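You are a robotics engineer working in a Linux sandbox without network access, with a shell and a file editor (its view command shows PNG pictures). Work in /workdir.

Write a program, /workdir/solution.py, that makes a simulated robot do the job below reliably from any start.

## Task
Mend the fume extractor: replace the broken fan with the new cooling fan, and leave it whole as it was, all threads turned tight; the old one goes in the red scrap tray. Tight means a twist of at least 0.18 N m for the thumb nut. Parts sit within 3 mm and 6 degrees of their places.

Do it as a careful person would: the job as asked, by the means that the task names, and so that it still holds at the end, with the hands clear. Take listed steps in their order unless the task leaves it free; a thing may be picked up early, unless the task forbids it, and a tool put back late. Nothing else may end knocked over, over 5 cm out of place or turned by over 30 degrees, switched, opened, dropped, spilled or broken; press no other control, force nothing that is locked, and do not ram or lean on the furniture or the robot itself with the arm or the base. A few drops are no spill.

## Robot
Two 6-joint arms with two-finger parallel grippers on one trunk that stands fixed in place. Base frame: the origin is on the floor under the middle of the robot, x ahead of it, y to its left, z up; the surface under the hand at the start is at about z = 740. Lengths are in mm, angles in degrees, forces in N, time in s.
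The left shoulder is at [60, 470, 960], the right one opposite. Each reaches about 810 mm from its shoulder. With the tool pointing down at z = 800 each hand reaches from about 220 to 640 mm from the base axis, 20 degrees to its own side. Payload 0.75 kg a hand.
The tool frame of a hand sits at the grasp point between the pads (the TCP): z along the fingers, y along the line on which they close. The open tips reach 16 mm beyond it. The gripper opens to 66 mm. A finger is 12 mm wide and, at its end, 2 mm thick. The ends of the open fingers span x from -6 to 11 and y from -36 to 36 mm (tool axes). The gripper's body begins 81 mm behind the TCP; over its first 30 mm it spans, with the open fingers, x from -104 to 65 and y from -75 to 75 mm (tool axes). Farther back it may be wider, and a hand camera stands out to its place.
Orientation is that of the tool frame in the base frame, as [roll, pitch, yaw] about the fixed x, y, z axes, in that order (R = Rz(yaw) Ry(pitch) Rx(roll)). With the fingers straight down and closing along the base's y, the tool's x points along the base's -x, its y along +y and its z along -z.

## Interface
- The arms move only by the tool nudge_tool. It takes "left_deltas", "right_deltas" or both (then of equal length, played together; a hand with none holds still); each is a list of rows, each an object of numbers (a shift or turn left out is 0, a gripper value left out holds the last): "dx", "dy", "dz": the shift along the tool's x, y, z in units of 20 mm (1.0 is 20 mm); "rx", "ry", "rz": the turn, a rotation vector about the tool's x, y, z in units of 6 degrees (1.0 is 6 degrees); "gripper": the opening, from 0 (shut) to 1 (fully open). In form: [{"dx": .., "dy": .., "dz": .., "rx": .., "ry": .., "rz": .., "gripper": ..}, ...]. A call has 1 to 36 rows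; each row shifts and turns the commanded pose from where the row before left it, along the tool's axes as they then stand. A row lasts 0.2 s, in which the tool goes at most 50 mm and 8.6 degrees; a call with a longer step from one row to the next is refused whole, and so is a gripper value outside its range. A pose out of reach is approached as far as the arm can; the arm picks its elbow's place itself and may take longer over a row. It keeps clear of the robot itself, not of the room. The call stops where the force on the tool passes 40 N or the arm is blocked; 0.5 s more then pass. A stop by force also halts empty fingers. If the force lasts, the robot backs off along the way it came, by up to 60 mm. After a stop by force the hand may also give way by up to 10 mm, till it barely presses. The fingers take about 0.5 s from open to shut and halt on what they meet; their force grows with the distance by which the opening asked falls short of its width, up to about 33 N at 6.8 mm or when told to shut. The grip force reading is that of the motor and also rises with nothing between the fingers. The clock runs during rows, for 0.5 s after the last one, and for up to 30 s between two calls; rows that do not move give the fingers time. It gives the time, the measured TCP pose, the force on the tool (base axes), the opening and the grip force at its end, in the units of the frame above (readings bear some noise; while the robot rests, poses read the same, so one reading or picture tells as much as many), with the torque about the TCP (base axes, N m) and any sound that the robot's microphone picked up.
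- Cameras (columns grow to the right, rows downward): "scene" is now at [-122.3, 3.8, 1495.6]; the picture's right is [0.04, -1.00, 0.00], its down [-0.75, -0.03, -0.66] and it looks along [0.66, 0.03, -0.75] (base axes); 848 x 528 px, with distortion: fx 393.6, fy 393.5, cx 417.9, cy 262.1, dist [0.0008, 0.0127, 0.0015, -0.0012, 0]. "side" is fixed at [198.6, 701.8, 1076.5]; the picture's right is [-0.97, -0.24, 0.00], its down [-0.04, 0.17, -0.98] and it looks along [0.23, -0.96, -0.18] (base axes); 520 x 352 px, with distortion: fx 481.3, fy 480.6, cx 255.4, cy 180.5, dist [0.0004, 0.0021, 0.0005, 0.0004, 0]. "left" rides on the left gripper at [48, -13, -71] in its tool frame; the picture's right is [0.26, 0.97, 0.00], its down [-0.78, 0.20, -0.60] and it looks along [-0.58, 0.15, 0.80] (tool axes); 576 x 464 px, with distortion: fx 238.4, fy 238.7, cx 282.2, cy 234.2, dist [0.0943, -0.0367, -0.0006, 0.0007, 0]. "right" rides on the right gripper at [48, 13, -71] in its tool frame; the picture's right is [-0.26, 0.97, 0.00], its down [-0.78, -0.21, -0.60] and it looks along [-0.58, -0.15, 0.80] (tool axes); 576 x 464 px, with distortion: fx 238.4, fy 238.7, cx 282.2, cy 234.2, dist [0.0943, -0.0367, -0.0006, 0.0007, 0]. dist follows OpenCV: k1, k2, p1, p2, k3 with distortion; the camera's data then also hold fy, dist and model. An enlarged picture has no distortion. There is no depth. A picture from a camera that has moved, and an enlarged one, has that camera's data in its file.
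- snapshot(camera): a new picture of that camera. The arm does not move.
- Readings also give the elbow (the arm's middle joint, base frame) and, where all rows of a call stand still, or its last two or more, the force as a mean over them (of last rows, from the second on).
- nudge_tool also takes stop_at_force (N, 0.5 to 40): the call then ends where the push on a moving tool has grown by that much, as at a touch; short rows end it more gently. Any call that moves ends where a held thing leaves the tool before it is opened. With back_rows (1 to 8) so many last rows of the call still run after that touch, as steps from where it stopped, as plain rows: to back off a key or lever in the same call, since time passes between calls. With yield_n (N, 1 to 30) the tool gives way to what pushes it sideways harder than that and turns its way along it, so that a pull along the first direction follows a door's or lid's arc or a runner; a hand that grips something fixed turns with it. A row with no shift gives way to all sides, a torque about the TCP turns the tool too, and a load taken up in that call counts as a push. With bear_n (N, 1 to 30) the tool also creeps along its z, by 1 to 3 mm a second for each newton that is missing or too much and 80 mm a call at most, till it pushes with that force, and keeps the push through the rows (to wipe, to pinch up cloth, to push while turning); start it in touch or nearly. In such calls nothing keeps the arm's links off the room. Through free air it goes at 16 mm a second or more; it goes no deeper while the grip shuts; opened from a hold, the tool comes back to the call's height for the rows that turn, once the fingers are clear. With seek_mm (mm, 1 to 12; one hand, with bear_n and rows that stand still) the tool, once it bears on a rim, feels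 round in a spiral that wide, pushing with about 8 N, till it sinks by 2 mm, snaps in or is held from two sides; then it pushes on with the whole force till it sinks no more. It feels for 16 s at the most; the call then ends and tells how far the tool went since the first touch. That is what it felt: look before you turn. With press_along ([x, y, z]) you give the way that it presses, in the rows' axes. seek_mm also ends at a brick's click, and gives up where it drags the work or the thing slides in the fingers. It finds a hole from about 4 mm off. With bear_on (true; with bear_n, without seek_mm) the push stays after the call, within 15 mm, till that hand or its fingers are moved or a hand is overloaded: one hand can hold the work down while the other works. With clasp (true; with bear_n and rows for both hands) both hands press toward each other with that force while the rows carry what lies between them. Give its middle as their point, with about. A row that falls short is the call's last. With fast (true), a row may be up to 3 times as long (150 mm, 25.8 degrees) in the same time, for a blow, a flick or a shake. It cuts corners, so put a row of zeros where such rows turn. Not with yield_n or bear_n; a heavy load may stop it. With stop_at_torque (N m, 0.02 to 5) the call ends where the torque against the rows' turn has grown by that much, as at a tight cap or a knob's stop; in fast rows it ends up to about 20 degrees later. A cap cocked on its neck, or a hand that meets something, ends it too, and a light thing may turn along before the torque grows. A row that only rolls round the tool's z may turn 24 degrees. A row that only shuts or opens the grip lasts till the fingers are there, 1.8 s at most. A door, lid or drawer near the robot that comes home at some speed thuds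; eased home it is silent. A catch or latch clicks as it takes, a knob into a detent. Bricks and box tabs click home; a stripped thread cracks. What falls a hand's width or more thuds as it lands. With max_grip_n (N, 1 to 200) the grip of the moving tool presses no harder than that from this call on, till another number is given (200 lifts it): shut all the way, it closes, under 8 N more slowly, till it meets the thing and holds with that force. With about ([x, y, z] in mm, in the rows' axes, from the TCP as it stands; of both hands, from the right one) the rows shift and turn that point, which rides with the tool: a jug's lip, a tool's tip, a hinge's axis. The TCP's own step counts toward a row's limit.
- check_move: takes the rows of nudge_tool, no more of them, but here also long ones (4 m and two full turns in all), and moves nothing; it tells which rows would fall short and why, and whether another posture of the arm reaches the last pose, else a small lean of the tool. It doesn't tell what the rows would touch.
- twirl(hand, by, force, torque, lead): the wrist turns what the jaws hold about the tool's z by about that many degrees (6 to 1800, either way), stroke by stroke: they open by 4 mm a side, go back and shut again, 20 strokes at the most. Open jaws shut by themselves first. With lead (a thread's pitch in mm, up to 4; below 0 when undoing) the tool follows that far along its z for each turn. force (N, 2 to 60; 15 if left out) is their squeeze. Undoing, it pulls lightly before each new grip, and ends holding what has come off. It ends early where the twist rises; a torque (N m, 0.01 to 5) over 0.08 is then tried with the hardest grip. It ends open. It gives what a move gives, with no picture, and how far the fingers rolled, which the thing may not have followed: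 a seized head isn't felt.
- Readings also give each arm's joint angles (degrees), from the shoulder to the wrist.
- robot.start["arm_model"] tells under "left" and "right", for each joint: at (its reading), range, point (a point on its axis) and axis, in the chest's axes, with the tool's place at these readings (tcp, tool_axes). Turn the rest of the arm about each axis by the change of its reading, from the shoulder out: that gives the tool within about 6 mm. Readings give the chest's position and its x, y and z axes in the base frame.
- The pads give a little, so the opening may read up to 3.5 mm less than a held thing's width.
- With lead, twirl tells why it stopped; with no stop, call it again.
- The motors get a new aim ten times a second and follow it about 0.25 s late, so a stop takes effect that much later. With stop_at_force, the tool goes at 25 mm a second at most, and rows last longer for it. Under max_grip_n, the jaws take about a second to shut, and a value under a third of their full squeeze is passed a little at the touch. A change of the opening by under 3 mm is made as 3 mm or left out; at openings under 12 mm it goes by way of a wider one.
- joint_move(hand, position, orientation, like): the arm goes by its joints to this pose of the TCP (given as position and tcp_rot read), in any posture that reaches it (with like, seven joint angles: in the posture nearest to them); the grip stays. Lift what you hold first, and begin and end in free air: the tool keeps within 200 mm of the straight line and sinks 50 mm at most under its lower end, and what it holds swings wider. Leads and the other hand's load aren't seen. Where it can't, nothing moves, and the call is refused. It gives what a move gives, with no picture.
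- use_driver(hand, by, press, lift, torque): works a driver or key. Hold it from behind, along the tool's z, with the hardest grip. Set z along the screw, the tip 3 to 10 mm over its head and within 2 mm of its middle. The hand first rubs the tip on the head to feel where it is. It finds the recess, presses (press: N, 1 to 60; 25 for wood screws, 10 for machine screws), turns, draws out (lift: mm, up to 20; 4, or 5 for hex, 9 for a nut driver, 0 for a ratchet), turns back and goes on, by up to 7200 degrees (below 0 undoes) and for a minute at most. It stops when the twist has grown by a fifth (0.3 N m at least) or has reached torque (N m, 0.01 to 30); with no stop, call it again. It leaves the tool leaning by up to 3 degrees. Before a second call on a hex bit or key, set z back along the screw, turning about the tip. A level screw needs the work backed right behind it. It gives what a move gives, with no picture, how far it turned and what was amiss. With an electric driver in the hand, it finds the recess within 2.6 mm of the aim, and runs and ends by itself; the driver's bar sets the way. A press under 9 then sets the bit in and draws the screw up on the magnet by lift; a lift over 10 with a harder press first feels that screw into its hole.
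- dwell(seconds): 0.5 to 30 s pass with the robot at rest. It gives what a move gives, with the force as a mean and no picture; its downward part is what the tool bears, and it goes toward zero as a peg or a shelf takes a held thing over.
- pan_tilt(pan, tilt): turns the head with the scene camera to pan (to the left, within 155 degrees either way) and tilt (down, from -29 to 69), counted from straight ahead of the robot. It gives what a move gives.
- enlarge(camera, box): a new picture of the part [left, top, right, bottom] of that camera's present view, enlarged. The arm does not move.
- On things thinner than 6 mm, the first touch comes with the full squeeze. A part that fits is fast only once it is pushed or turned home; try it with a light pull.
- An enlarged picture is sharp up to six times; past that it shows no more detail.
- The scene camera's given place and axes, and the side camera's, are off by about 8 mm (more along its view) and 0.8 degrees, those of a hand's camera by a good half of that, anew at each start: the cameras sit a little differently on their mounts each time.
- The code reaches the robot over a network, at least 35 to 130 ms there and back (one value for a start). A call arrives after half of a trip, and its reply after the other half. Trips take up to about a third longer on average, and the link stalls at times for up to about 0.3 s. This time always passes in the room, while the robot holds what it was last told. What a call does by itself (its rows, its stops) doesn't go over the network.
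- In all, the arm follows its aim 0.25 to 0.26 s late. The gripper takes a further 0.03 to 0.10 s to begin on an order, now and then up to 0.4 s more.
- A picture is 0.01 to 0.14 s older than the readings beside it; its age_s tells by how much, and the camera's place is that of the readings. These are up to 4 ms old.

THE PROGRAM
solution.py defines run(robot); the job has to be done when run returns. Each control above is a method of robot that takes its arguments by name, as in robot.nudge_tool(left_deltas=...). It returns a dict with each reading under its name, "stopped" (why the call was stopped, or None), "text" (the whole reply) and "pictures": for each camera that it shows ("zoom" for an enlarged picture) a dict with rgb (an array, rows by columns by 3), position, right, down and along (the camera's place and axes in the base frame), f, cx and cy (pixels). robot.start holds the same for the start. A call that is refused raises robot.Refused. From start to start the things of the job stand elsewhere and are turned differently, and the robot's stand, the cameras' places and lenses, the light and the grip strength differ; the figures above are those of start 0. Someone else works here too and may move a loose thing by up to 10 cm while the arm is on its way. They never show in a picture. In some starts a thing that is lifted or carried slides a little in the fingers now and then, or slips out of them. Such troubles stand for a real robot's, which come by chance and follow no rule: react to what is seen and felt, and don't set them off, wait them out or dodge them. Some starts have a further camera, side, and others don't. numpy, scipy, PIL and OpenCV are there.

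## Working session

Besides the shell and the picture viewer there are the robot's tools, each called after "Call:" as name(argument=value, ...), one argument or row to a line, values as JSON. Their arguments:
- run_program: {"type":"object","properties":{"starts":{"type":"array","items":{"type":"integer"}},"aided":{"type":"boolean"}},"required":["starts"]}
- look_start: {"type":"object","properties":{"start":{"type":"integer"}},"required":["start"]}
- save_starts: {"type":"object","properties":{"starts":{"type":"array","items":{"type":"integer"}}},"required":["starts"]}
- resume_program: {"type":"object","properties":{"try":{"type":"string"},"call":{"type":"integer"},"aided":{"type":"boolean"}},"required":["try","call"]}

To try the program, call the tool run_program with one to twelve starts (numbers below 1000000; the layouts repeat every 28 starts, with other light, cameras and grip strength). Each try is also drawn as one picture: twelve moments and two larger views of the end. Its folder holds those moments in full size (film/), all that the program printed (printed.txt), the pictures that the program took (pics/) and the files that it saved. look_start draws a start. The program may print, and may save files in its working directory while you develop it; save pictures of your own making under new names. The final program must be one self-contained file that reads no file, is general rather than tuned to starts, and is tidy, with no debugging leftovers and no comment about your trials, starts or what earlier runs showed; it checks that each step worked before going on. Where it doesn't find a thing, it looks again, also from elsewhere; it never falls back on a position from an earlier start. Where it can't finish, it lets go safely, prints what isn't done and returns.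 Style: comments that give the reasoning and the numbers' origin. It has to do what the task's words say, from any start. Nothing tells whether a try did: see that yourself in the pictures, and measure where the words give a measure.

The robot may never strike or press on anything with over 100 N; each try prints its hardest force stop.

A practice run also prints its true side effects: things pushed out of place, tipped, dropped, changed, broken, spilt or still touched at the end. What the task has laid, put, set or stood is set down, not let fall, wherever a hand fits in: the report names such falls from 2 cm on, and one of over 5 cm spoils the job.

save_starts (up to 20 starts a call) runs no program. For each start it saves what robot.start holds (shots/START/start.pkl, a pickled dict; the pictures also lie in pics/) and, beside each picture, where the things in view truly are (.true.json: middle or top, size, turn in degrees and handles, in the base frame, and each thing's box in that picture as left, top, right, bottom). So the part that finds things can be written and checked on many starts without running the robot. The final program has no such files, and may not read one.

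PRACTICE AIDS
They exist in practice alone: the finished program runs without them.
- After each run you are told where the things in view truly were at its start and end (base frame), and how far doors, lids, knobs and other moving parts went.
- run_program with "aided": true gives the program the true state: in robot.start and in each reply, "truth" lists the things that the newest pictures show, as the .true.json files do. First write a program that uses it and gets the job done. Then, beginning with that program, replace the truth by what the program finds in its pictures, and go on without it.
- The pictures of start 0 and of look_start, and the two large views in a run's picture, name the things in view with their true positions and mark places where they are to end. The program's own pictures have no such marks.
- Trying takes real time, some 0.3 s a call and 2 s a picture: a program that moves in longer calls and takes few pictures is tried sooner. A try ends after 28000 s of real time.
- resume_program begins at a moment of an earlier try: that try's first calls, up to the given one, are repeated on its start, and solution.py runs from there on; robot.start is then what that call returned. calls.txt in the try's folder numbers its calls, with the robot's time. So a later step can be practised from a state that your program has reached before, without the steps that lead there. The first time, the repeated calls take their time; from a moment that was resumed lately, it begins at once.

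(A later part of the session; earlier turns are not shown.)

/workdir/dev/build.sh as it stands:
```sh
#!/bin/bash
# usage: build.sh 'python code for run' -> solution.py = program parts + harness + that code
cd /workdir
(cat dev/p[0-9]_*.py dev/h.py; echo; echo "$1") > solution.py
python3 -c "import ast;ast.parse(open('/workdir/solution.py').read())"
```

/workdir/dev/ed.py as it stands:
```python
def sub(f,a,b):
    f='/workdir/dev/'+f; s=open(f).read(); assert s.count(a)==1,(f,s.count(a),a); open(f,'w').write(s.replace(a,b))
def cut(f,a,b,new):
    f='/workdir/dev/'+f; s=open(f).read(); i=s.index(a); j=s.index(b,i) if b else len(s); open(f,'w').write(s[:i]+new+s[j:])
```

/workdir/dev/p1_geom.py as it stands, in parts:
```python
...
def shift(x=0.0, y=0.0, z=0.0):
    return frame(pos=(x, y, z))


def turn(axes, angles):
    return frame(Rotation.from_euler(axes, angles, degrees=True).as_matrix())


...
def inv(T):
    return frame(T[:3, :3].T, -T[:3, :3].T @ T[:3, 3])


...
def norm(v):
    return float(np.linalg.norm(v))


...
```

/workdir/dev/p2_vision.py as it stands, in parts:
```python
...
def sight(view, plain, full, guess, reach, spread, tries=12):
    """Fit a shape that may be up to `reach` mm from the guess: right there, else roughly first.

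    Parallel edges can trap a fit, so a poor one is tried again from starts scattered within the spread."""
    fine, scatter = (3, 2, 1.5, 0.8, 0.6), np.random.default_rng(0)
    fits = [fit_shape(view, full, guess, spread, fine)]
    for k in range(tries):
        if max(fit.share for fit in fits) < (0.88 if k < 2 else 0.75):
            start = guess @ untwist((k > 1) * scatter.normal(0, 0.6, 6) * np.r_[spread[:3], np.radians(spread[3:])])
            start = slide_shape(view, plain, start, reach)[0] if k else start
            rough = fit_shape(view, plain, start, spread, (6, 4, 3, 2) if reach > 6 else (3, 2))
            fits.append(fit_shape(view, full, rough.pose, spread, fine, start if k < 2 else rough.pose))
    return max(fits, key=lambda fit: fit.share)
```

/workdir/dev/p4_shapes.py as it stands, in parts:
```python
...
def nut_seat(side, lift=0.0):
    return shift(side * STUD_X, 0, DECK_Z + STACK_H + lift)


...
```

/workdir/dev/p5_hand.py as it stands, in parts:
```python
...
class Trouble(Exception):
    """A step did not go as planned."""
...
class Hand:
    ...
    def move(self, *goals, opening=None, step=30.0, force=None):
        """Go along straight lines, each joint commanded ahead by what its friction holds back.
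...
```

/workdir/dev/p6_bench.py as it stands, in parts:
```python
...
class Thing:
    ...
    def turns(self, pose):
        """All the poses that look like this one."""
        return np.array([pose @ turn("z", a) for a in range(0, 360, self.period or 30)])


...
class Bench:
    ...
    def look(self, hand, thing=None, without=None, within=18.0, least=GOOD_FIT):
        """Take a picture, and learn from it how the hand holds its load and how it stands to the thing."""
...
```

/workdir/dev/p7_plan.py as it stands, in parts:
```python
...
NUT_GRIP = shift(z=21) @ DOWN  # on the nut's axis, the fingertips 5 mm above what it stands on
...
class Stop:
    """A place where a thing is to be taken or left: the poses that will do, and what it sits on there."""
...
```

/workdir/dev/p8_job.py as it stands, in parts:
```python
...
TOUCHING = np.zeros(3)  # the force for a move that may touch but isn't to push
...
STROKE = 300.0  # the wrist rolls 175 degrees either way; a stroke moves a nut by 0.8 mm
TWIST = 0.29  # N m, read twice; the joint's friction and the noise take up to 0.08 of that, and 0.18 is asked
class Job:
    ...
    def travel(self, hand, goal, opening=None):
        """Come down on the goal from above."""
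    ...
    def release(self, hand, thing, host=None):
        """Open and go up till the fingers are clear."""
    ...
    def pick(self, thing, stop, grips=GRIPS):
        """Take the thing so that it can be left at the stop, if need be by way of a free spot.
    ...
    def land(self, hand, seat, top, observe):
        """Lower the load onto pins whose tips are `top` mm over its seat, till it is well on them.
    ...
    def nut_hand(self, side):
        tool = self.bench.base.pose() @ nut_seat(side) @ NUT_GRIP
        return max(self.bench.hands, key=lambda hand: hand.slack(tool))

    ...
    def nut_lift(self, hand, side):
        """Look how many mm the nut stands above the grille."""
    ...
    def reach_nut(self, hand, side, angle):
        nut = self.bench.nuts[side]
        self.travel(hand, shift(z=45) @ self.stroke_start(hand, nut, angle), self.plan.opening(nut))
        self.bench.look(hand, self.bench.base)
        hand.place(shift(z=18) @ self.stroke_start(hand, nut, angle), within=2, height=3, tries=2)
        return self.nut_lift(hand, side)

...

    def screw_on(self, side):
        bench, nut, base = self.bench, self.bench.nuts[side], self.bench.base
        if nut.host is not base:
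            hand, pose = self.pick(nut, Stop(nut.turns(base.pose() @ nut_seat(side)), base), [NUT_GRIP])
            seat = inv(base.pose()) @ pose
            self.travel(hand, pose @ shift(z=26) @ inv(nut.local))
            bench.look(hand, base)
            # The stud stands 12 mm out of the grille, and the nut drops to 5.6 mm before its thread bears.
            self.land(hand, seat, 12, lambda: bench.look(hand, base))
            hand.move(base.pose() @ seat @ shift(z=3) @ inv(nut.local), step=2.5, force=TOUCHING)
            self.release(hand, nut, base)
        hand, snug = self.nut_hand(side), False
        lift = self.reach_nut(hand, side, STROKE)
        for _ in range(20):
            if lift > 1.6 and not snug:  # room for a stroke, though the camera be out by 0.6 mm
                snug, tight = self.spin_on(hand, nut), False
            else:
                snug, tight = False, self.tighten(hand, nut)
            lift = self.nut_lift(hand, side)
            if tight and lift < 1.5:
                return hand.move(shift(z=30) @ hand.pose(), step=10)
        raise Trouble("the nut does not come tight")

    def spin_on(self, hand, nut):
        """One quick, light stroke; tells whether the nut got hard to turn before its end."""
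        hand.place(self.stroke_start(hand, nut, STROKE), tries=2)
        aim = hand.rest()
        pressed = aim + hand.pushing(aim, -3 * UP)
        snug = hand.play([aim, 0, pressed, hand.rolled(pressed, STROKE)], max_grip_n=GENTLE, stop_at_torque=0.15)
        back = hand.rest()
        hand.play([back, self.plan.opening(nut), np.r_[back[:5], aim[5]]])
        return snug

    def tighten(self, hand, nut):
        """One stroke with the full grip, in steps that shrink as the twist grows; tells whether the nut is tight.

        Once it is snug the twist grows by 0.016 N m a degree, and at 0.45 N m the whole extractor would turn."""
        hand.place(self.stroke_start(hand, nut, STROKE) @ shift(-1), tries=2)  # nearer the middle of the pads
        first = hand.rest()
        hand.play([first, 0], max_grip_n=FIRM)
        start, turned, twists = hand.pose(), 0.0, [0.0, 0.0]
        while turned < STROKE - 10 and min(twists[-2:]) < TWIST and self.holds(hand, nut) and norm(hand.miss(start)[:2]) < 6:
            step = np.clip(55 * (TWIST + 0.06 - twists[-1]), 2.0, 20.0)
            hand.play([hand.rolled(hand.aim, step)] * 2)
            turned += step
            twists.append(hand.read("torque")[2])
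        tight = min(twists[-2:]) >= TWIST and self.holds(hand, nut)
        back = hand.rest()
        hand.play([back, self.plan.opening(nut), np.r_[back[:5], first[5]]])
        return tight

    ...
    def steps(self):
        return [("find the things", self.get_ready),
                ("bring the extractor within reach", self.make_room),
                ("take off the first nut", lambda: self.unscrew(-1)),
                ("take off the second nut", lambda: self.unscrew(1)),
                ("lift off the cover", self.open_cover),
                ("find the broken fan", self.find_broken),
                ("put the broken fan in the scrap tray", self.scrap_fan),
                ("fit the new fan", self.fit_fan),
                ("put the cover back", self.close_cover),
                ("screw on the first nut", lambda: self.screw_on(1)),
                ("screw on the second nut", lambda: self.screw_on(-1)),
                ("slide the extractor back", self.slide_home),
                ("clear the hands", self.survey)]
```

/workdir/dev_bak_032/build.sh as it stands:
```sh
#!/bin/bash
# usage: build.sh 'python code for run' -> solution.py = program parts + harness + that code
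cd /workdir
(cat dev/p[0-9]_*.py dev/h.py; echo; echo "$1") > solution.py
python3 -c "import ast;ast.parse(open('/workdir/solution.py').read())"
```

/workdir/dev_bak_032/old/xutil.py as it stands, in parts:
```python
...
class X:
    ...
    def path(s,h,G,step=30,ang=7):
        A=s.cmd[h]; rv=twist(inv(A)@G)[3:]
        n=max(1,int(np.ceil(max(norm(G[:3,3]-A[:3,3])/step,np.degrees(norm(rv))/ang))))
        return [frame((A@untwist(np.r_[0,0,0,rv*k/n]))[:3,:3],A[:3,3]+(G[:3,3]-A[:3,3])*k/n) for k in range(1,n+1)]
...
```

```bash
cd /workdir/dev; cat p4_shapes.py p6_bench.py
```

```text
# ----------------------------------------------------------------------------------------------
# The things. Sizes were measured in close pictures. Each frame has its origin under the middle
# of the thing, z up, and x along its length.
# ----------------------------------------------------------------------------------------------

BOARD_Z = 748.0  # the bench at 740 and the 8 mm parts board on it
DECK_Z = 40.0  # top of the extractor's base, where the fans and the shroud stand
STACK_H = 47.0  # shroud 24, filter 13, grille 10
STUD_X, STUD_TOP = 65.0, 99.0
FAN_X, FAN_H = 25.5, 20.0
SIDES = (-1, 1)
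SQUARE = ((1, 1), (-1, 1), (-1, -1), (1, -1))
NUT_H, NUT_R = 14.0, 12.5
TRAY_FLOOR = 4.0
BOARD_HALF = np.array([320.0, 150.0])
TIP = 16.0  # the fingertips reach this far beyond the TCP
PAD = np.array([2.5, 0.0, 9.0])  # the middle of the patch where a finger touches, in the tool frame


def make_base():
    shape = Shape()
    # a 180 x 84 mm box with edges rounded to 4 mm
    for z in (36.0, 5.0):
        for s in (-1, 1):
            shape.rod((-86, 38 * s, z), (86, 38 * s, z), 4, BLUE, 4, 0.15 if z > 20 else 0.7)
            shape.rod((86 * s, -38, z), (86 * s, 38, z), 4, BLUE, 4, 0.15 if z > 20 else 0.7)
    corners = [(86 * sx, 38 * sy, z) for sx in (-1, 1) for sy in (-1, 1) for z in (5.0, 36.0)]
    for low, high in zip(corners[::2], corners[1::2]):
        shape.rod(low, high, 4, BLUE, 4, 0.15)
    shape.block(90, 42, 4, 0, DECK_Z)
    ways = unit([w for w in np.ndindex(3, 3, 3) if w != (1, 1, 1)] - np.ones(3))
    shape.blocks[0] = np.c_[ways, np.max(ways @ np.transpose(corners), 1) + 3.9]
    for side in SIDES:
        shape.circle(21.5, DECK_Z, DULL, centre=(side * FAN_X, 0))  # the vent under a fan
        shape.block(3, 3, 3, DECK_Z, STUD_TOP, centre=(side * STUD_X, 0))
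    return shape


def make_stack(slots=True):
    """Shroud, filter and grille, one on the other."""
    shape = Shape()
    shape.ring(76, 29, 5.7, 0, WARM, "above", slack=0.15)
    shape.ring(76, 29, 5.7, 24, WARM, "below")
    shape.ring(76, 29, 5.7, 37, BLUE, "above")
    shape.ring(76, 29, 5.7, STACK_H, BLUE, slack=0.15)
    for k in range(12 if slots else 0):
        shape.ring(2.87, 22.76, 2.87, STACK_H, DARK, centre=((k - 5.5) * 8.594, 0), step=6)
    shape.block(76, 29, 5.7, 0, STACK_H)
    return shape


def make_nut():
    shape = Shape()
    shape.circle(NUT_R, NUT_H, YELLOW, step=2)
    shape.circle(3.3, NUT_H, DARK, step=1.3)
    shape.rod((0, 0, 4), (0, 0, NUT_H), NUT_R, YELLOW, 2, 0.25)
    shape.block(NUT_R - 0.2, NUT_R - 0.2, NUT_R - 0.2, 3, NUT_H)
    return shape


def make_fan(white=True):
    shape = Shape()
    shape.ring(25, 25, 3.5, FAN_H, DULL, "rim", step=3)
    shape.ring(25, 25, 3.5, FAN_H, DARK, "below", step=3)
    shape.ring(25, 25, 3.5, 0, DARK, "above", step=3, slack=0.3)
    shape.circle(23.05, FAN_H, DARK, step=3)
    for sx, sy in SQUARE:
        shape.circle(2.0, FAN_H, DARK, centre=(20 * sx, 20 * sy), step=1.2)
        shape.rod((21.5 * sx, 21.5 * sy, 1), (21.5 * sx, 21.5 * sy, FAN_H - 1), 3.5, DULL)
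    if white:
        shape.circle(10.25, 18.25, LIGHT, slack=0.2)
    shape.block(25, 25, 3.5, 0, 18.25)
    return shape


def make_tray():
    shape = Shape()
    shape.ring(55, 50, 9, 30, RED, "rim", step=5, slack=0.6)
    shape.ring(54, 49, 9, 0, RED, "above", step=5, slack=1.2)
    for sx, sy in SQUARE:
        shape.rod((46 * sx, 41 * sy, 3), (46 * sx, 41 * sy, 27), 8.7, RED, 5, 1.0)
    shape.block(54, 49, 9, 0, TRAY_FLOOR)
    for s in SIDES:
        shape.block(2, 47, 2, 0, 29.5, centre=(52.5 * s, 0))
        shape.block(52, 2, 2, 0, 29.5, centre=(0, 47.5 * s))
    return shape


def make_board():
    """The parts board, which is less green than the mat; its frame lies in its top face."""
    shape = Shape()
    shape.ring(*BOARD_HALF, 12, 0, RED, "rim", step=12, slack=0.3)
    shape.ring(*BOARD_HALF, 12, -8, RED, "above", step=12, slack=0.5)
    return shape


def make_fingers(gap):
    """The outline of both fingers as their own camera sees it, in the tool frame."""
    shape = Shape()
    for s in (-1, 1):
        def at(x, y, z):
            return np.array([x, s * (gap / 2 + y), z])
        face = (48, 0, -71)
        shape.line(at(7.9, 3.0, 14), at(12.75, 13.3, -10), (0, -s, 0), face, DARK, 2, 0.05)
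        shape.line(at(6.0, -0.08, TIP), at(-0.8, -0.08, TIP), (0, s, -1), face, DARK, 0.6, 0.05)
        shape.line(at(-3.0, 0.12, 14), at(-13.05, 2.86, -14), (1, s, 0), face, DARK, 2, 0.05)
    return shape


def make_jaws(gap):
    """Blocks a little larger than the fingers."""
    shape = Shape()
    for s in SIDES:
        rims = ((TIP + 0.7, -3, 8.3, -0.7, 3), (-14, -14.5, 15, 2, 16.5), (-32, -21, 20, 3.5, 25))
        shape.hull([(x, s * (gap / 2 + y), z) for z, *xy in rims for x in xy[:2] for y in xy[2:]])
        shape.hull([(x, s * (gap / 2 + y), z) for x in (-25, 27) for y in (2, 32) for z in (-32, -81)])
    return shape


def make_gripper():
    """The gripper's body as the robot's data give it, and a housing round its camera."""
    shape = Shape()
    shape.hull([(x, y, z) for x in (-104, 65) for y in (-75, 75) for z in (-81, -230)])
    shape.hull([(x, y, z) for x in (25, 75) for y in (-35, 35) for z in (-52, -110)])
    return shape


def nut_seat(side, lift=0.0):
    return shift(side * STUD_X, 0, DECK_Z + STACK_H + lift)


def fan_seat(side, lift=0.0):
    return shift(side * FAN_X, 0, DECK_Z + lift)


BASE, STACK, PLAIN_STACK, NUT = make_base(), make_stack(), make_stack(False), make_nut()
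WHITE_FAN, ANY_FAN, TRAY, BOARD, GRIPPER = make_fan(), make_fan(False), make_tray(), make_board(), make_gripper()
STACK_SEAT = shift(z=DECK_Z)


# ----------------------------------------------------------------------------------------------
# What stands where
# ----------------------------------------------------------------------------------------------

# Colours as bounds on three logarithms, each against the grey board in the same picture:
# brightness, red over green, and green over blue.
BLUES = ((-9, -9, -9), (0.3, -0.06, -0.1))
REDS = ((-9, 0.5, -0.3), (9, 9, 0.3))
YELLOWS = ((-9, 0.0, 0.28), (9, 0.35, 9))
BLACKS = ((-9, -0.12, -0.1), (-0.4, 0.12, 0.1))
GOOD_FIT = 0.55  # the share of edges that match is over 0.7 for a true fit, and under 0.45 by chance


class Thing:
    """A rigid thing. It lies loose, sits on another one, or is held: `local` is its pose on its host."""

    def __init__(self, name, shape, colour, period, plain=None):
        self.name, self.own, self.plain, self.colour = name, shape, plain or shape, colour
        self.period = period  # it looks the same when turned by so many degrees (0: by any)
        self.half, self.height = shape.tops[:, :2].max(0), shape.tops[:, 2].max()
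        self.host, self.local, self.parts = None, None, []
        self.doubt = np.zeros(6)  # how far (three mm, three degrees) it may be from there

    def pose(self):
        return self.local if self.host is None else self.host.pose() @ self.local

    def put(self, host, local):
        if isinstance(self.host, Thing):
            self.host.parts.remove(self)
        if isinstance(host, Thing):
            host.parts.append(self)
        self.host, self.local = host, local

    def root(self):
        return self.host if isinstance(self.host, Thing) else self

    def shape(self, plain=False, without=None):
        """With all that sits on it. The plain one has no repeating edges that a rough fit could mix up."""
        shape = self.plain if plain else self.own
        for part in self.parts:
            if part is not without:
                shape = shape.joined(part.shape(plain), part.local)
        return shape

    def turns(self, pose):
        """All the poses that look like this one."""
        return np.array([pose @ turn("z", a) for a in range(0, 360, self.period or 30)])


def find_board(view):
    """The board is the 640 x 300 mm patch that isn't green, with green mat around it."""
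    cell = 6.0
    x, y = np.meshgrid(np.arange(100, 1000, cell), np.arange(-700, 700, cell))
    points = np.stack([x, y, np.full(x.shape, BOARD_Z)], -1)
    green = np.clip(view.tones(points) @ [-5, 10, -5] - 1, 0, 1) * view.inside(view.project(points))
    u, v = np.meshgrid(*[np.arange(-66, 67) * cell] * 2)
    found = []
    for yaw in range(-180, 0, 3):
        out = (np.abs(apply(turn("z", -yaw), np.stack([u, v, 0 * u], -1))[..., :2]) - BOARD_HALF).max(-1)
        band, edge, inner = (out > 3) & (out < 21), (out < -3) & (out > -21), out < -3
        pattern = band / band.sum() - edge / edge.sum() - inner / inner.sum()
        scores = cv2.filter2D(green, -1, pattern, borderType=cv2.BORDER_CONSTANT)
        found.append((scores.max(), yaw, points.reshape(-1, 3)[np.argmax(scores)].tolist()))
    _, yaw, middle = max(found)
    return fit_shape(view, BOARD, upright(middle, yaw), [25, 25, 15, 1.5, 1.5, 4], (20, 10, 5, 3))


class Bench:
    """The robot's hands and cameras, and what they have shown of the things."""

    def __init__(self, robot):
        self.link = Link(robot)
        self.left, self.right = self.hands = Hand(self.link, "left"), Hand(self.link, "right")
        self.base = Thing("extractor", BASE, BLUES, 180)
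        self.stack = Thing("cover", STACK, BLUES, 180, PLAIN_STACK)
        self.nuts = {side: Thing("thumb nut", NUT, YELLOWS, 0) for side in SIDES}
        self.new_fan = Thing("new fan", WHITE_FAN, BLACKS, 90)
        self.old_fan = Thing("broken fan", ANY_FAN, BLACKS, 90)
        self.kept_fan = Thing("sound fan", WHITE_FAN, BLACKS, 90)
        self.tray = Thing("scrap tray", TRAY, REDS, 180)
        self.things = [self.base, self.tray, self.stack, self.new_fan, self.old_fan, self.kept_fan, *self.nuts.values()]
        self.stack.put(self.base, STACK_SEAT)
        for side, nut in self.nuts.items():
            nut.put(self.base, nut_seat(side))
        self.board = None  # its pose
        self.overview = None  # the scene camera's whole picture, with its corrected pose

    def roots(self, without=()):
        """The things whose place is known and that don't sit on another one."""
        return [t for t in self.things if t.local is not None and t.root() is t and t not in without]

    def load(self, hand):
        return next((thing for thing in self.things if thing.host is hand), None)

    def other(self, hand):
        return self.right if hand is self.left else self.left

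    def inset(self, points):
        """How far inside the board's outline the points lie."""
        return (BOARD_HALF - np.abs(apply(inv(self.board), points)[..., :2])).min(-1)

    def board_points(self, margin, cell):
        x, y = np.meshgrid(*(np.arange(-half - margin, half + margin + 1, cell) for half in BOARD_HALF))
        return apply(self.board, np.stack([x, y, 0 * x], -1))

    def masked(self, view, own_hiders, *subjects):
        """Let the view know of all that may hide the subjects."""
        view.hiders = own_hiders + [(t.shape().grown(2), inv(view.pose) @ t.pose()) for t in self.roots(subjects)]
        return view

    def lay(self, thing, pose, doubt):
        """Note where a loose thing lies. It lies flat on the board, unless it hangs over the edge."""
        flat = self.inset(pose[:3, 3]) > min(30, thing.half.min() + 5)
        thing.put(None, levelled(pose, BOARD_Z) if flat else pose)
        thing.doubt = np.array([doubt, doubt, 0, 0, 0, doubt] if flat else [doubt, doubt, 3, 6, 6, doubt], float)

    # -- the scene camera

    def level_scene(self):
        """The board is level and of known height, which corrects the scene camera's given pose."""
        for pan, tilt in ((0, 48), (-15, 55), (15, 40)):
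            self.link.call("pan_tilt", pan=pan, tilt=tilt)
            self.overview = self.link.picture("scene")
            fit = find_board(self.overview)
            if fit.share > GOOD_FIT:
                self.board = fit.pose
                fit = fit_shape(self.scene_view(self.board_points(30, 20)), BOARD, fit.pose, [25, 25, 15, 1.5, 1.5, 4], (5, 3, 2))
                self.board = levelled(fit.pose, BOARD_Z)
                self.overview.pose = self.board @ inv(fit.pose) @ self.overview.pose
                return
        raise Trouble("the parts board was not found")

    def scene_view(self, points):
        """An enlarged picture that holds these points."""
        view = self.link.picture("scene", self.overview.box(points, 4))
        view.pose = self.overview.pose
        return view

    def against_board(self, view, points):
        """Brightness, red over green and green over blue at the points, against the board's grey."""
        spots = self.board_points(-15, 15).reshape(-1, 3)
        spots = spots[view.shows(spots)]
        grey = np.median(view.tones(spots), 0) if len(spots) else np.zeros(3)
        return (view.tones(points) - grey) @ np.transpose([LIGHT, (1, -1, 0), (0, 1, -1)])

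    def is_white(self, view, pose):
        """A sound fan's hub is white, lighter than the board; the burnt-out one's is brown."""
        return np.median(self.against_board(view, apply(pose, [(5 * x, 5 * y, 18.25) for x, y in SQUARE]))[:, 0]) > -0.15

    def search(self, view, thing):
        """The best fit of the thing at the patches of its colour on and around the board."""
        cell = 4.0
        points = self.board_points(100, cell) + 0.7 * thing.shape().tops[:, 2].max() * UP
        colours = self.against_board(view, points)
        mask = np.all((colours > thing.colour[0]) & (colours < thing.colour[1]), -1)
        mask &= view.shows(points.reshape(-1, 3)).reshape(mask.shape)
        # The heat is high at a patch of the thing's size with little of that colour around it.
        steps = np.arange(-2.4, 2.4, cell / thing.half.max())
        radius = np.hypot(*np.meshgrid(steps, steps))
        disc, ring = radius < 1.2, np.abs(radius - 2) < 0.3
        heat = cv2.filter2D(mask.astype(np.float32), -1, disc / disc.sum() - 1.5 * ring / ring.sum())
        plain, full, fits = thing.shape(True), thing.shape(), [Fit(None)]
        for _ in range(6):
            middle = points.reshape(-1, 3)[np.argmax(heat)]
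            if heat.max() < 0.05 or max(fit.share for fit in fits) > 0.8:
                break
            heat[np.linalg.norm(points - middle, axis=-1) < 1.5 * thing.half.max()] = 0
            tries = [slide_shape(view, plain, upright((*middle[:2], BOARD_Z), yaw), 0.4 * thing.half.max() + 5)
                     for yaw in range(0, thing.period or 1, 10)]
            for guess, _ in sorted(tries, key=lambda found: -found[1])[:3]:
                guess = self.dropped(view, guess)
                fit = sight(view, plain, full, guess, 10, self.freedom(thing, guess), tries=2)
                lies = tilt_of(fit.pose) < 22 and abs(fit.pose[2, 3] - BOARD_Z + 3) < 9
                if lies and (thing.colour is not BLACKS or self.is_white(view, fit.pose) == (thing.own is WHITE_FAN)):
                    fits.append(fit)
        return max(fits, key=lambda fit: fit.share)

    def dropped(self, view, pose):
        """The level pose on the board that lies on the same line of sight."""
        middle = view.on_level(view.project(pose[:3, 3]), BOARD_Z)[0]
        return upright(middle, yaw_of(pose))

    def freedom(self, thing, pose):
        """How far a fit may move a thing that lies about here."""
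        flat = self.inset(pose[:3, 3]) > 35
        return [15, 15, *((2, 1, 1) if flat else (5, 8, 8)), 10 if thing.period else 0]

    def loose(self):
        return [t for t in self.things if t.host is None and (t.local is not None or t in (self.base, self.tray, self.new_fan))]

    def survey(self, view, things):
        """Find these loose things anew; gives those that this view doesn't show."""
        own_hiders, missing = list(view.hiders), []
        for thing in things:
            fit = Fit(None) if thing.local is None else sight(
                self.masked(view, own_hiders, thing), thing.shape(True), thing.shape(), thing.local, 12,
                self.freedom(thing, thing.local))
            if fit.share > GOOD_FIT:
                self.lay(thing, fit.pose, 1.5)
            else:
                missing.append(thing)
        for thing in list(missing):
            fit = self.search(self.masked(view, own_hiders, *missing), thing)
            if fit.share > GOOD_FIT:
                turns = thing.turns(fit.pose)
                same = 0 if thing.local is None else np.argmin([angle_of(inv(thing.local) @ T) for T in turns])
                self.lay(thing, turns[same], 1.5)
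                missing.remove(thing)
        return missing

    # -- the hands' cameras

    def find_load(self, view, hand, load):
        """What is held may have slid between the pads, or swung about the line on which they close."""
        fit = Fit(None)
        for swing in (0, 12, -12, 24, -24, 36, -36):
            if fit.share < (0.65 if swing else 1):
                guess = hand.pose() @ shift(*PAD) @ turn("y", swing) @ shift(*-PAD) @ load.local
                found = sight(view, load.shape(True), load.shape(), guess, 6, [3, 3, 3, 4, 4, 4 if load.period else 0])
                fit = found if found.share > fit.share + 0.1 * bool(swing) else fit
        if fit.share < GOOD_FIT:
            raise Trouble(f"the {load.name} doesn't sit in the hand as it did")
        load.local = inv(hand.pose()) @ fit.pose

    def look(self, hand, thing=None, without=None, within=18.0, least=GOOD_FIT):
        """Take a picture, and learn from it how the hand holds its load and how it stands to the thing."""
        view, load = hand.view(), self.load(hand)
        fingers = view.hiders
        if load is not None:
            self.find_load(view, hand, load)
        if thing is not None and thing is not load:
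            expected = thing.pose()
            spread = [10, 10, 10, 6, 6, 6] if thing.period else [10, 10, 5, 1, 1, 0]
            fit = sight(self.masked(view, fingers, thing), thing.shape(True), thing.shape(False, without), expected, within + 10, spread)
            off = twist(inv(expected) @ fit.pose)
            if fit.share < least or norm(off[:3]) > within or abs(np.degrees(off[5])) > 12:
                raise Trouble(f"the {thing.name} is not where it was")
            self.lay(thing, hand.fix(view, expected, thing.doubt, fit), 0.4)
        return view

    def measure(self, view, part, spread, reach=5):
        """Fit one part of the extractor by itself, and note how it sits there."""
        rest = part.host.shape(without=part)
        hiders = view.hiders
        view.hiders = hiders + [(rest.grown(-0.5), inv(view.pose) @ part.host.pose())]
        fit = sight(view, part.shape(True), part.shape(), part.pose(), reach, spread)
        view.hiders = hiders
        if fit.share < GOOD_FIT:
            raise Trouble(f"the {part.name} is not where it should be")
        part.local = inv(part.host.pose()) @ fit.pose
```

```bash
cd /workdir/dev; cat p7_plan.py p3_kin.py; cat lg.sh nl.sh ed.py
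```

```text
# ----------------------------------------------------------------------------------------------
# Choosing hands, grips and places
# ----------------------------------------------------------------------------------------------

TRAVEL_Z = 900.0  # the nuts' tops are at 849, and a held part hangs up to 25 mm under the TCP
NUT_GRIP = shift(z=21) @ DOWN  # on the nut's axis, the fingertips 5 mm above what it stands on
SLACK = 13.0  # nearer to its full stretch than this, the arm is hard to steer


def grip_at(lean, x=0.0, z=13.0):
    """The tool's pose on a flat-sided thing. A lean about the closing line adds 3 mm of reach a degree."""
    return shift(x, 0, z) @ DOWN @ turn("y", lean) @ shift(*-PAD)


GRIPS = [grip_at(lean) for lean in (0, 8, -8, 16, -16, 23, -23, 30)]
# The whole extractor is held by its shroud, anywhere along it.
SLIDE_GRIPS = [grip_at(lean, x, DECK_Z + 13) for lean in (0, 12, -12, 24, -24) for x in (0, -25, 25, -50, 50)]


def raised(tools):
    tools = np.array(tools)
    tools[..., 2, 3] = np.maximum(tools[..., 2, 3], TRAVEL_Z)
    return tools


def both_ways(pose):
    return np.array([pose, pose @ turn("z", 180)])


class Stop:
    """A place where a thing is to be taken or left: the poses that will do, and what it sits on there."""

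    def __init__(self, poses, host=None, costs=0.0, room=15.0):
        self.poses, self.host, self.costs, self.room = np.array(poses), host, costs, room


class Planner:
    def __init__(self, bench):
        self.bench = bench

    def opening(self, thing):
        """The fingers' gap around a thing: 5 mm or more a side, as far as the gripper opens."""
        return {0: 38.0, 90: 62.0, 180: 66.0}[thing.period]

    def obstacles(self, *without):
        return np.vstack([np.zeros((0, 3))] + [apply(t.pose(), t.shape().tops) for t in self.bench.roots(without)])

    def ease(self, hand, tools):
        """From 0 down to -2 for poses of the tool that the hand can come down on, else minus infinity."""
        slack = np.minimum(hand.slack(tools), hand.slack(raised(tools)))
        roll = np.abs(hand.roll_at(tools))
        return np.where((slack > SLACK) & (roll < 160), -(np.maximum(40 - slack, 0) / 22) ** 2 - (roll / 220) ** 2, -np.inf)

    def rate(self, hand, thing, grip, stop):
        """How well each pose of the stop suits this grip: by reach, and by room for fingers and gripper."""
        tools = stop.poses @ grip
        scores = self.ease(hand, tools) - stop.costs
        if stop.host is self.bench.base and thing.period:  # there, only the sides along the extractor are free
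            scores[np.abs(tools[:, :3, 1] @ stop.host.pose()[:3, 1]) < 0.9] = -np.inf
        able = np.isfinite(scores)
        if able.any():
            column = Shape()
            column.block(*thing.half, min(thing.half.min(), 12) if thing.period == 0 else 3, 0, 120)
            others = self.obstacles(thing, stop.host)
            room = make_jaws(self.opening(thing)).joined(column, inv(grip)).clearance(tools[able], others)
            if stop.host is not None:
                others = np.vstack([others, apply(stop.host.pose(), stop.host.shape().tops)])
            above = np.minimum(GRIPPER.clearance(tools[able], others), GRIPPER.clearance(grip[None], thing.shape().tops))
            crowding = np.maximum(1 - room / stop.room, 0) ** 2 + np.maximum(1 - above / 15, 0) ** 2
            scores[able] -= np.where((room > 1) & (above > 4), 4 * crowding, np.inf)
        return scores

    def choose(self, thing, grips, *stops, hands=None):
        """The best hand and grip for all these stops, with the thing's pose at each; None if there is none."""
        best, choice = -np.inf, None
        for hand in hands or self.bench.hands:
            for grip in grips:
                total, poses = -(tilt_of(grip) / 16) ** 2, []
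                for stop in stops:
                    if total > best:
                        scores = self.rate(hand, thing, grip, stop)
                        total += scores.max()
                        poses.append(stop.poses[np.argmax(scores)])
                if total > best:
                    best, choice = total, (hand, grip, poses)
        return choice

    def fetch(self, thing, grips, stop):
        """The same for taking the thing where it is now, from any of its like sides, to the stop."""
        here = Stop([thing.pose()], thing.host)
        return self.choose(thing, [turned @ grip for grip in grips for turned in thing.turns(np.eye(4))], here, stop)

    def free_spots(self, thing, near):
        """The places on the board where the whole thing has room, the nearer to a point the better."""
        middles = self.bench.board_points(-10, 20).reshape(-1, 3)
        turned = [levelled(self.bench.board, 0)[:3, :3] @ turn("z", a)[:3, :3] for a in range(0, 360, 30)]
        poses = np.array([frame(rot, middle) for middle in middles[np.linalg.norm(middles - near, axis=1) < 330] for rot in turned])
        corners = np.array([[sx * thing.half[0], sy * thing.half[1], 0, 1] for sx, sy in SQUARE])
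        poses = poses[self.bench.inset((corners @ poses.transpose(0, 2, 1))[..., :3]).min(1) > 8]
        return Stop(poses, costs=np.linalg.norm(poses[:, :2, 3] - near[:2], axis=1) / 100, room=45)

    def relay(self, thing, grips, stop):
        """Free spots from which some hand can take the thing on to a stop that no single grip gets it to."""
        choice = self.choose(thing, [turned @ grip for grip in grips for turned in thing.turns(np.eye(4))], stop)
        if choice is None:
            raise Trouble(f"no hand can bring the {thing.name} to its place")
        hand, grip, (goal,) = choice
        spots = self.free_spots(thing, (thing.pose()[:3, 3] + goal[:3, 3]) / 2)
        turns = thing.turns(np.eye(4))[::1 if thing.period else 6] if len(stop.poses) > 1 else [np.eye(4)]
        onward = np.max([self.rate(hand, thing, turned @ grip, spots) for turned in turns], 0)
        return Stop(spots.poses, costs=-onward, room=25)

    def slide_plan(self, goal):
        """Hand, grip and the poses on the way for sliding the extractor to the goal; None if it can't be done."""
        base = self.bench.base
        way = np.array([between(base.pose(), goal, share) for share in np.linspace(0, 1, 7)])
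        room = BASE.clearance(way, self.obstacles(base) * [1, 1, 0] + (BOARD_Z + 20) * UP)
        if room.min() < min(10, room[0] - 1, room[-1] - 1):
            return None
        best, choice = -np.inf, None
        for hand in self.bench.hands:
            for grip in [flip @ grip for grip in SLIDE_GRIPS for flip in both_ways(np.eye(4))]:
                total = -(tilt_of(grip) / 16) ** 2 - (grip[0, 3] / 60) ** 2
                if total + self.ease(hand, way @ grip).min() > best:
                    total += self.rate(hand, base, grip, Stop(way)).min()
                    if total > best:
                        best, choice = total, (hand, grip)
        return choice

    def working_pose(self):
        """Where the extractor should stand for the repair, as near as may be to where it does.

        A nut needs an upright tool, which only reaches 580 mm; the cover and the fans allow a lean."""
        bench, base = self.bench, self.bench.base
        now = base.pose()
        poses = np.array([now] + [upright((x, y, BOARD_Z), yaw_of(now) + a) for x in range(340, 500, 10)
                                  for y in range(-100, 121, 10) for a in range(-120, 121, 10)])

        def easiest(seat, grips, left_cost=0.0, right_cost=0.0):
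            return np.max([self.ease(hand, poses @ seat @ turned @ grip) - (tilt_of(grip) / 16) ** 2 - cost
                           for hand, cost in zip(bench.hands, (left_cost, right_cost))
                           for grip in grips for turned in both_ways(np.eye(4))], 0)
        # The tray and the new fan crowd the right side: the cover had best go to the left one, and
        # the right hand had best change the fan. A lean the other way would put its camera on a stud.
        scores = easiest(STACK_SEAT, GRIPS[:5], right_cost=3)
        for side in SIDES:
            scores += 1.5 * easiest(nut_seat(side), [NUT_GRIP])
            scores += 0.6 * easiest(fan_seat(side), [grip_at(lean) for lean in (0, 8, 16, 23)], left_cost=5)
        corners = np.array([[90 * sx, 42 * sy, 0, 1] for sx, sy in SQUARE])
        overhang = np.maximum(-bench.inset((corners @ poses.transpose(0, 2, 1))[..., :3]).min(1), 0)
        turned = np.abs(wrap(np.degrees(np.arctan2(poses[:, 1, 0], poses[:, 0, 0])) - yaw_of(now)))
        scores[1:] -= (1.0 + np.linalg.norm(poses[:, :2, 3] - now[:2, 3], axis=1) / 100 + turned / 60 + overhang / 25)[1:]
        scores[bench.inset(poses[:, :3, 3]) < 35] = -np.inf
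        ranked = [k for k in np.argsort(-scores) if np.isfinite(scores[k])]
        room = BASE.clearance(poses[ranked], self.obstacles(base) * [1, 1, 0] + (BOARD_Z + 20) * UP)
        scores[ranked] -= np.where(room > 10, np.maximum(1 - room / 40, 0) * 2, np.inf)
        for k in np.argsort(-scores)[:300]:
            if np.isfinite(scores[k]) and (k == 0 or self.slide_plan(poses[k])):
                return poses[k]
        return None


# ----------------------------------------------------------------------------------------------
# Arm kinematics
# ----------------------------------------------------------------------------------------------


class Chain:
    """Forward and inverse kinematics of one arm, from robot.start["arm_model"]."""

    def __init__(self, model, chest):
        self.used = [k for k, (low, high) in enumerate(model["range"]) if high > low]
        self.home = np.array(model["at"], float)[self.used]
        self.range = np.array(model["range"], float)[self.used]
        self.points = apply(chest, np.array(model["point"], float)[self.used])
        self.axes = unit(np.array(model["axis"], float)[self.used] @ chest[:3, :3].T)
        axes = Rotation.from_matrix(np.array(model["tool_axes"], float).T).as_matrix()
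        self.tool = chest @ frame(axes, model["tcp"])

    def joints(self, q):
        """The tool's pose, and each joint's point and axis."""
        turns = Rotation.from_rotvec(self.axes * np.radians(q - self.home)[:, None]).as_matrix()
        T, points, axes = np.eye(4), [], []
        for rot, point, axis in zip(turns, self.points, self.axes):
            points.append(apply(T, point))
            axes.append(T[:3, :3] @ axis)
            T = T @ frame(rot, point - rot @ point)
        return T @ self.tool, np.array(points), np.array(axes)

    def pose(self, q):
        return self.joints(q)[0]

    def solve(self, goal, q):
        """Joint angles near q that give this pose, or None where there are none."""
        q = np.array(q, float)
        for _ in range(60):
            T, points, axes = self.joints(q)
            miss = np.r_[goal[:3, 3] - T[:3, 3], 200 * twist(goal @ inv(T))[3:]]
            if norm(miss) < 0.01:
                return q
            J = np.vstack([np.cross(axes, T[:3, 3] - points).T, 200 * axes.T])
            step = np.degrees(np.linalg.solve(J.T @ J + np.eye(6), J.T @ miss))
            q += step * min(1.0, 20 / max(np.abs(step).max(), 1e-9))
            q = np.clip(q, self.range[:, 0], self.range[:, 1])
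        return None
#!/bin/bash
# usage: lg.sh run from to [drop-regex] [width] -> compact log of these calls
awk -v a=$2 -v b=$3 '/^\[/{n=substr($1,2)+0} n>=a&&n<=b' /workdir/runs/$1/log.txt | grep -v "fit search\|^  File\|^    \|err left\|err right\|^$\|Traceback" | grep -Ev "${4:-xxxxx}" | sed -E "s/ +/ /g; s/\[ /[/g; s/ \]/]/g; s/^\[([0-9]+) [0-9]+\]/\1/; s/'stops so far[^']*'//; s/; the commanded.*//" | cut -c1-${5:-170}
#!/bin/bash
# nut log: run from to
/workdir/dev/lg.sh $1 $2 $3 "fit measure" 200 | python3 -c "
import sys,re
out=[]
for l in sys.stdin:
    m=re.match(r'(\d+) [lr] 2 \[([-\d. ]+)\] F \[.*?\] Tz (\S+) gap (\S+)',l)
    if m and 'stopped' not in l: out.append((m[1],m[2],m[3],m[4])); continue
    if out: print(out[0][0],'..',' '.join('%s/%s'%(o[2].replace('0.','.'),o[3]) if k==0 or o[3]!=out[k-1][3] else o[2].replace('0.','.') for k,o in enumerate(out)),'[%s]'%out[-1][1]); out=[]
    l=re.sub(r'(shroud|filter|grille|fan|tray)\[\S+ ?','',l); l=re.sub(r' F \[.*?\]','',l)
    print(l.strip()[:150])
"
def sub(f,a,b):
    f='/workdir/dev/'+f; s=open(f).read(); assert s.count(a)==1,(f,s.count(a),a); open(f,'w').write(s.replace(a,b))
def cut(f,a,b,new):
    f='/workdir/dev/'+f; s=open(f).read(); i=s.index(a); j=s.index(b,i) if b else len(s); open(f,'w').write(s[:i]+new+s[j:])
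```

```bash
cd /workdir; for s in 0 1 2 3 7 20; do echo "== $s"; awk '/STEP 9/{f=1} f' runs/036_start$s/log.txt | grep -E "LIFT|spin_on|tighten|STEP" | sed -E 's/^\[[0-9]+ [0-9]+\] +//; s/thumb nut//' | tr '\n' ' ' | sed 's/LIFT //g; s/spin_on/s/g; s/tighten/T/g; s/screw on the//g'; echo; done; dev/nl.sh 036_start0 248 365
```

```text
== 0
STEP 9  first nut 5.9 s left  5.4 s left  4.4 s left  3.5 s left  2.7 s left  1.6 T left  0.6 T left  -0.3 T left  -0.5 STEP 10  second nut 5.5 s left  4.4 s left  3.6 s left  2.7 s left  1.9 s left  1.1 T left  0.2 T left  -0.1 T left  -0.6 STEP 11 slide the extractor back STEP 12 clear the hands 
== 1
STEP 9  first nut 5.7 s left  5.0 s left  4.2 s left  3.3 s left  2.5 s left  1.6 T left  0.5 T left  -0.2 T left  -0.3 STEP 10  second nut 7.4 s right  5.6 s right  4.7 s right  3.8 s right  2.7 s right  1.9 s right  1.1 T right  0.2 T right  -0.1 STEP 11 slide the extractor back STEP 12 clear the hands 
== 2
STEP 9  first nut 5.7 s left  4.9 s left  4.1 s left  3.5 s left  2.5 s left  1.6 s left  0.8 T left  -0.1 T left  -0.3 STEP 10  second nut 7.9 s right  5.7 s right  4.4 s right  3.3 s right  2.1 s right  1.4 T right  0.8 T right  0.2 T right  0.0 STEP 11 slide the extractor back STEP 12 clear the hands 
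== 3
STEP 9  first nut 6.4 s left  5.2 s left  4.6 s left  3.4 s left  2.5 s left  1.8 s left  1.0 T left  -0.1 T left  -0.2 STEP 10  second nut 8.5 s right  5.4 s right  4.4 s right  3.6 s right  2.6 s right  3.7 s right  2.7 s right  1.7 s right  2.0 T right  1.2 T right  1.8 s right  1.8 s right  1.4 T right  -0.0 T right  0.2 STEP 11 slide the extractor back STEP 12 clear the hands 
== 7
STEP 9  first nut 5.3 s left  4.5 s left  3.7 s left  2.8 s left  2.3 s left  1.2 T left  0.2 T left  -0.3 T left  -0.6 STEP 10  second nut 8.0 s right  8.0 s right  5.0 s right  3.7 s right  2.6 s right  2.1 s right  1.5 T right  0.4 T right  2.1 s right  0.6 T right  2.1 s right  2.4 s right  2.4 s right  2.7 s right      snug, tight = self.s(hand, nut), False   File "solution.py", line 1640, in s 
== 20
STEP 9  first nut 5.5 s left  4.6 s left  4.2 s left  3.2 s left  2.4 s left  1.5 T left  0.4 T left  -0.2 T left  -1.2 T left  -0.2 STEP 10  second nut 7.7 s right  5.4 s right  4.6 s right  3.6 s right  3.2 s right  2.0 s right  2.7 s right  0.8 T right  0.4 STEP 11 slide the extractor back STEP 12 clear the hands 
248 DONE extractor[339 76 748 73] scrap[494 -287 748 89] cover[339 76 788 73] new[332 52 788 73] broken[497 -286 756 28] sound[346 100 788 73] thumb[4
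248 STEP 9 screw on the first nut
248 choose thumb nut ('left', 'lean 0', [array([424.5, 248.1, 748. , -31.1]), array([357.8, 138.2, 835. , -46.8])])
248 grasp left thumb nut
249 r 12 [320.3 -413.4 979.8] Tz 0.01 gap 61.9
250 l 13 [38] [422.3 248.7 901.3] Tz 0.0 gap 38.0
251 l 7 [422. 247.4 824.2] Tz -0.05 gap 38.0
252 fit look thumb nut 0.92 61 [-1. 2. -1.5 0. 0. -0.]
252 T
253 l 6 [422.2 249.8 786.2] Tz 0.03 gap 38.0
254 fit look thumb nut 0.92 61 [-0.3 0. 0.6 -0.3 0.7 0.]
255 l 5 [421.9 249.5 768.1] Tz -0.04 gap 38.0
256 l 2 [0] [421.5 249.3 768.2] Tz 0.01 gap 24.7
256 lift left
257 l 5 [421. 249.7 783.9] Tz -0.04 gap 24.7
258 fit find_load thumb nut 0.93 57 [-0.6 -0.3 0.4 -0.5 1. -0.]
258 T nut[420,252,771]/61/0
259 l 14 [354.9 140. 898.6] Tz 0.01 gap 24.7
260 l 3 [355.2 139.3 881.6] Tz 0.03 gap 24.7
261 fit find_load thumb nut 0.75 46 [-0.1 -0.3 0.1 -0.8 0.1 -0.9]
261 fit look extractor 0.91 240 [-2.6 -1.8 1.9 -0.2 0.5 0.6]
261 T nut[355,142,867]/45/1
261 land left
262 l 4 [356. 139.3 872.5] Tz 0.01 gap 24.7
263 fit find_load thumb nut 0.75 46 [0. -0.1 0. -0.2 -0.1 -0.]
263 fit look extractor 0.88 229 [-0.3 -0.2 0.1 -0. -0. 0.]
263 T nut[356,142,858]/47/1
264 .. -.03/24.7 [354.1 137.9 871.9]
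265 fit find_load thumb nut 0.75 46 [-0.1 -0.1 0.2 -0.4 -0. 0.]
265 fit look extractor 0.86 224 [-0.1 -0. -0.1 0.1 0.1 -0.]
265 T nut[354,141,858]/46/1
266 .. .03/24.7 [354.6 138.4 871.4]
267 fit find_load thumb nut 0.75 46 [-0.1 -0. 0. 0. 0.2 0.]
267 fit look extractor 0.88 229 [0.1 0.1 -0.2 0. -0. 0.]
267 T nut[355,141,857]/47/1
268 .. .01/24.7 [354.9 138. 871.5]
269 fit find_load thumb nut 0.75 46 [0.1 0. -0.1 0.1 -0.1 -0.5]
269 fit look extractor 0.88 231 [-0. 0.1 0.2 0.1 -0. -0.1]
270 .. -.01/24.7 -.01 .03 -.01 .03 .04 [353.7 137.9 862.4]
276 fit find_load thumb nut 0.69 42 [-0. -0.1 -0. -0.9 0.1 -1.1]
276 fit look extractor 0.87 214 [0.5 -0.2 -0.1 -0.6 -0.4 0.]
276 T base[337,79,798]/-106/1 nut[354,141,848]/47/1
277 l 3 [354.7 137.6 861.8] Tz -0.04 gap 25.0
277 release left thumb nut extractor
278 l 2 [38] [354.7 137.7 861.8] Tz 0.03 gap 38.0
279 l 5 [355. 137.4 882.8] Tz -0.02 gap 38.0
280 l 23 [38] [354.8 137.9 904.1] Tz 0.02 gap 38.0
281 fit look extractor 0.97 346 [1.8 0.2 0.2 0. 0.2 0.3]
281 T base[337,79,797]/-106/0 nut[355,141,848]/48/0
282 l 4 [356.4 139.5 881.7] Tz 0.04 gap 38.0
283 fit look extractor 0.96 269 [-0. 0.8 0.3 0.8 -0. -0.4]
283 LIFT 5.9
283 spin_on left thumb nut
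284 l 4 [355.7 138.9 863.] Tz -0.02 gap 38.0
285 l 16 [0] [355. 138.5 862.5] Tz 0.06 gap 24.4
286 l 15 [38] [355.1 139.5 862.9] Tz 0.01 gap 38.5
287 fit look extractor 0.96 248 [-0.2 1.2 0.1 0.5 -0. -0.2]
287 T nut[355,141,847]/107/0
287 LIFT 5.4
287 spin_on left thumb nut
288 l 16 [0] [354.3 138.6 862.4] Tz 0.03 gap 25.2
289 l 15 [38] [354. 139.5 863.1] Tz -0.04 gap 38.2
290 fit look extractor 0.96 243 [0.3 0.2 -0.2 0.4 -0. -0.]
290 T nut[355,141,846]/168/0
290 LIFT 4.4
290 spin_on left thumb nut
291 .. -.04/38.2 .02 [356.1 138.4 862.4]
293 l 16 [0] [355.1 138.5 862.2] Tz 0.01 gap 23.4
294 l 15 [38] [355.3 138.5 862.6] Tz 0.03 gap 38.5
295 fit look extractor 0.96 255 [-0.1 -0.1 0.3 0.2 -0. -0.1]
295 T base[338,79,797]/-106/0 nut[356,141,845]/-129/0
295 LIFT 3.5
295 spin_on left thumb nut
296 .. -.01/38.5 .01 [355.1 138.9 860.5]
298 l 16 [0] [354.9 138.7 860.1] Tz 0.05 gap 25.0
299 l 15 [38] [355.4 139. 860.4] Tz -0.03 gap 38.0
300 fit look extractor 0.96 248 [0.1 0.2 -0.2 0.1 -0.1 0.]
300 T nut[356,141,844]/-70/0
300 LIFT 2.7
300 spin_on left thumb nut
301 l 16 [0] [354.7 138.6 860.2] Tz 0.05 gap 24.7
302 l 15 [38] [355.6 138.1 861.2] Tz -0.05 gap 37.7
303 fit look extractor 0.97 253 [0.2 0. -0.1 0.1 -0.1 -0.]
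303 T nut[356,141,844]/-5/0
303 LIFT 1.6
303 tighten left thumb nut
304 .. -.03/37.7 .0 [355. 140.9 855.9]
306 l 2 [0] [354.9 140.5 855.9] Tz 0.04 gap 23.1
307 .. .05/23.1 .09 -.03 .0 .04 .06/22.9 .0/23.1 .06 .01 .04 .05 .05 .04 .07 .06 .04 .08 [352.7 140.3 855.7]
324 l 15 [38] [353.2 140.6 856.2] Tz 0.02 gap 38.2
325 fit look extractor 0.96 236 [1.1 1.2 -0.1 0. 0.1 0.5]
325 T base[337,80,797]/-106/0 nut[355,143,843]/59/0
325 LIFT 0.6
325 tighten left thumb nut
326 .. .04/38.2 .04 [354.4 142.1 856.6]
328 l 2 [0] [354.1 142.3 856.7] Tz 0.01 gap 24.7
329 .. .01/25.0 -.01 .1 .07 .03 .02 .05/24.7 .03/25.0 .08 .05 .04 .0 .05 .03 .03 .06 .05 [352.2 141.4 856.6]
346 l 15 [38] [352.4 141.8 856.6] Tz 0.04 gap 38.0
347 fit look extractor 0.95 232 [1.3 0.2 0. -0.3 0.2 0.6]
347 T base[337,82,797]/-105/0 nut[354,144,842]/126/0
347 LIFT -0.3
347 tighten left thumb nut
348 .. .04/38.0 .01 [353.9 143.3 856.1]
350 l 2 [0] [353.4 143.1 855.9] Tz 0.03 gap 23.1
351 .. .11/23.1 .07 .05 .1 .08 .05 .22/22.9 .32/23.1 .26 .29 .38 [353. 141.8 856.1]
362 l 8 [38] [353.3 142.6 856.] Tz 0.01 gap 38.2
363 fit look extractor 0.96 244 [0.5 1.8 -0.1 -0.3 0.2 -1.4]
363 T base[335,83,797]/-107/0 nut[354,145,842]/2/0
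363 LIFT -0.5
364 l 4 [353.6 142.5 887.] Tz 0.0 gap 38.2
365 DONE extractor[338 78 748 73] scrap[494 -287 748 89] cover[338 78 788 73] new[331 54 788 73] broken[497 -286 756 28] sound[346 103 788 73] thumb[4
365 STEP 10 screw on the second nut
365 choose thumb nut ('left', 'lean 0', [array([482.4, 107. , 748. , -1.3]), array([318.9, 16.5, 835. , -17.4])])
365 grasp left thumb nut
```

```bash
cd /workdir/dev; cp -r /workdir/dev /workdir/dev_bak_036; cat > /tmp/e1.py <<'EOF'
import sys; sys.path.insert(0,'/workdir/dev')
from ed import *
cut('p8_job.py','    def screw_on(self, side):','    def spin_on(self','''    def start_nut(self, side):
        """Set a loose nut on its stud."""
        bench, nut, base = self.bench, self.bench.nuts[side], self.bench.base
        hand, pose = self.pick(nut, Stop(nut.turns(base.pose() @ nut_seat(side)), base), [NUT_GRIP])
        seat = inv(base.pose()) @ pose
        self.travel(hand, pose @ shift(z=70) @ inv(nut.local))
        bench.look(hand, base)  # from up here the camera sees the extractor's outline, not just the slots
        hand.move(base.pose() @ seat @ shift(z=26) @ inv(nut.local), step=12)
        bench.look(hand, base)
        # The stud stands 12 mm out of the grille, and the nut drops to 5.6 mm before its thread bears.
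        self.land(hand, seat, 12, lambda: bench.look(hand, base))
        hand.move(base.pose() @ seat @ shift(z=3) @ inv(nut.local), step=2.5, force=TOUCHING)
        self.release(hand, nut, base)

    def screw_on(self, side):
        nut, quick = self.bench.nuts[side], 0
        if nut.host is not self.bench.base:
            self.start_nut(side)
            quick = 5  # of the 7 strokes that it takes; a quick one on a seated nut would drag the extractor round
        hand = self.nut_hand(side)
        self.reach_nut(hand, side, STROKE)
        for stroke in range(quick + 12):
            if stroke < quick:
                quick, tight = 0 if self.spin_on(hand, nut) else quick, False
            else:
                tight = self.tighten(hand, nut)
            lift = self.nut_lift(hand, side)
            if tight and lift < 3.5:  # the camera is good to about 2 mm in height
                return hand.move(shift(z=30) @ hand.pose(), step=10)
        raise Trouble("the nut does not come tight")

''')
sub('p8_job.py','''Once it is snug the twist grows by 0.016 N m a degree, and at 0.45 N m the whole extractor would turn."""''','''Once it is snug the twist grows by up to 0.027 N m a degree, and at 0.45 N m the whole extractor would turn."""''')
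sub('p8_job.py','''step = np.clip(55 * (TWIST + 0.06 - twists[-1]), 2.0, 20.0)''','''step = np.clip((0.4 - max(twists[-3:])) / 0.027, 2.0, 13.0)''')
sub('p2_vision.py','''        if max(fit.share for fit in fits) < (0.88 if k < 2 else 0.75):''','''        if max(fit.share for fit in fits) < (0.88 if k < 6 else 0.75):''')
sub('p2_vision.py','''    return max(fits, key=lambda fit: fit.share)''','''    return max(fits, key=lambda fit: fit.share - 0.004 * norm(fit.pose[:3, 3] - guess[:3, 3]))''')
EOF
python3 /tmp/e1.py; ./build.sh 'def run(robot): run_steps(robot)'
```

```text
(no output)
```

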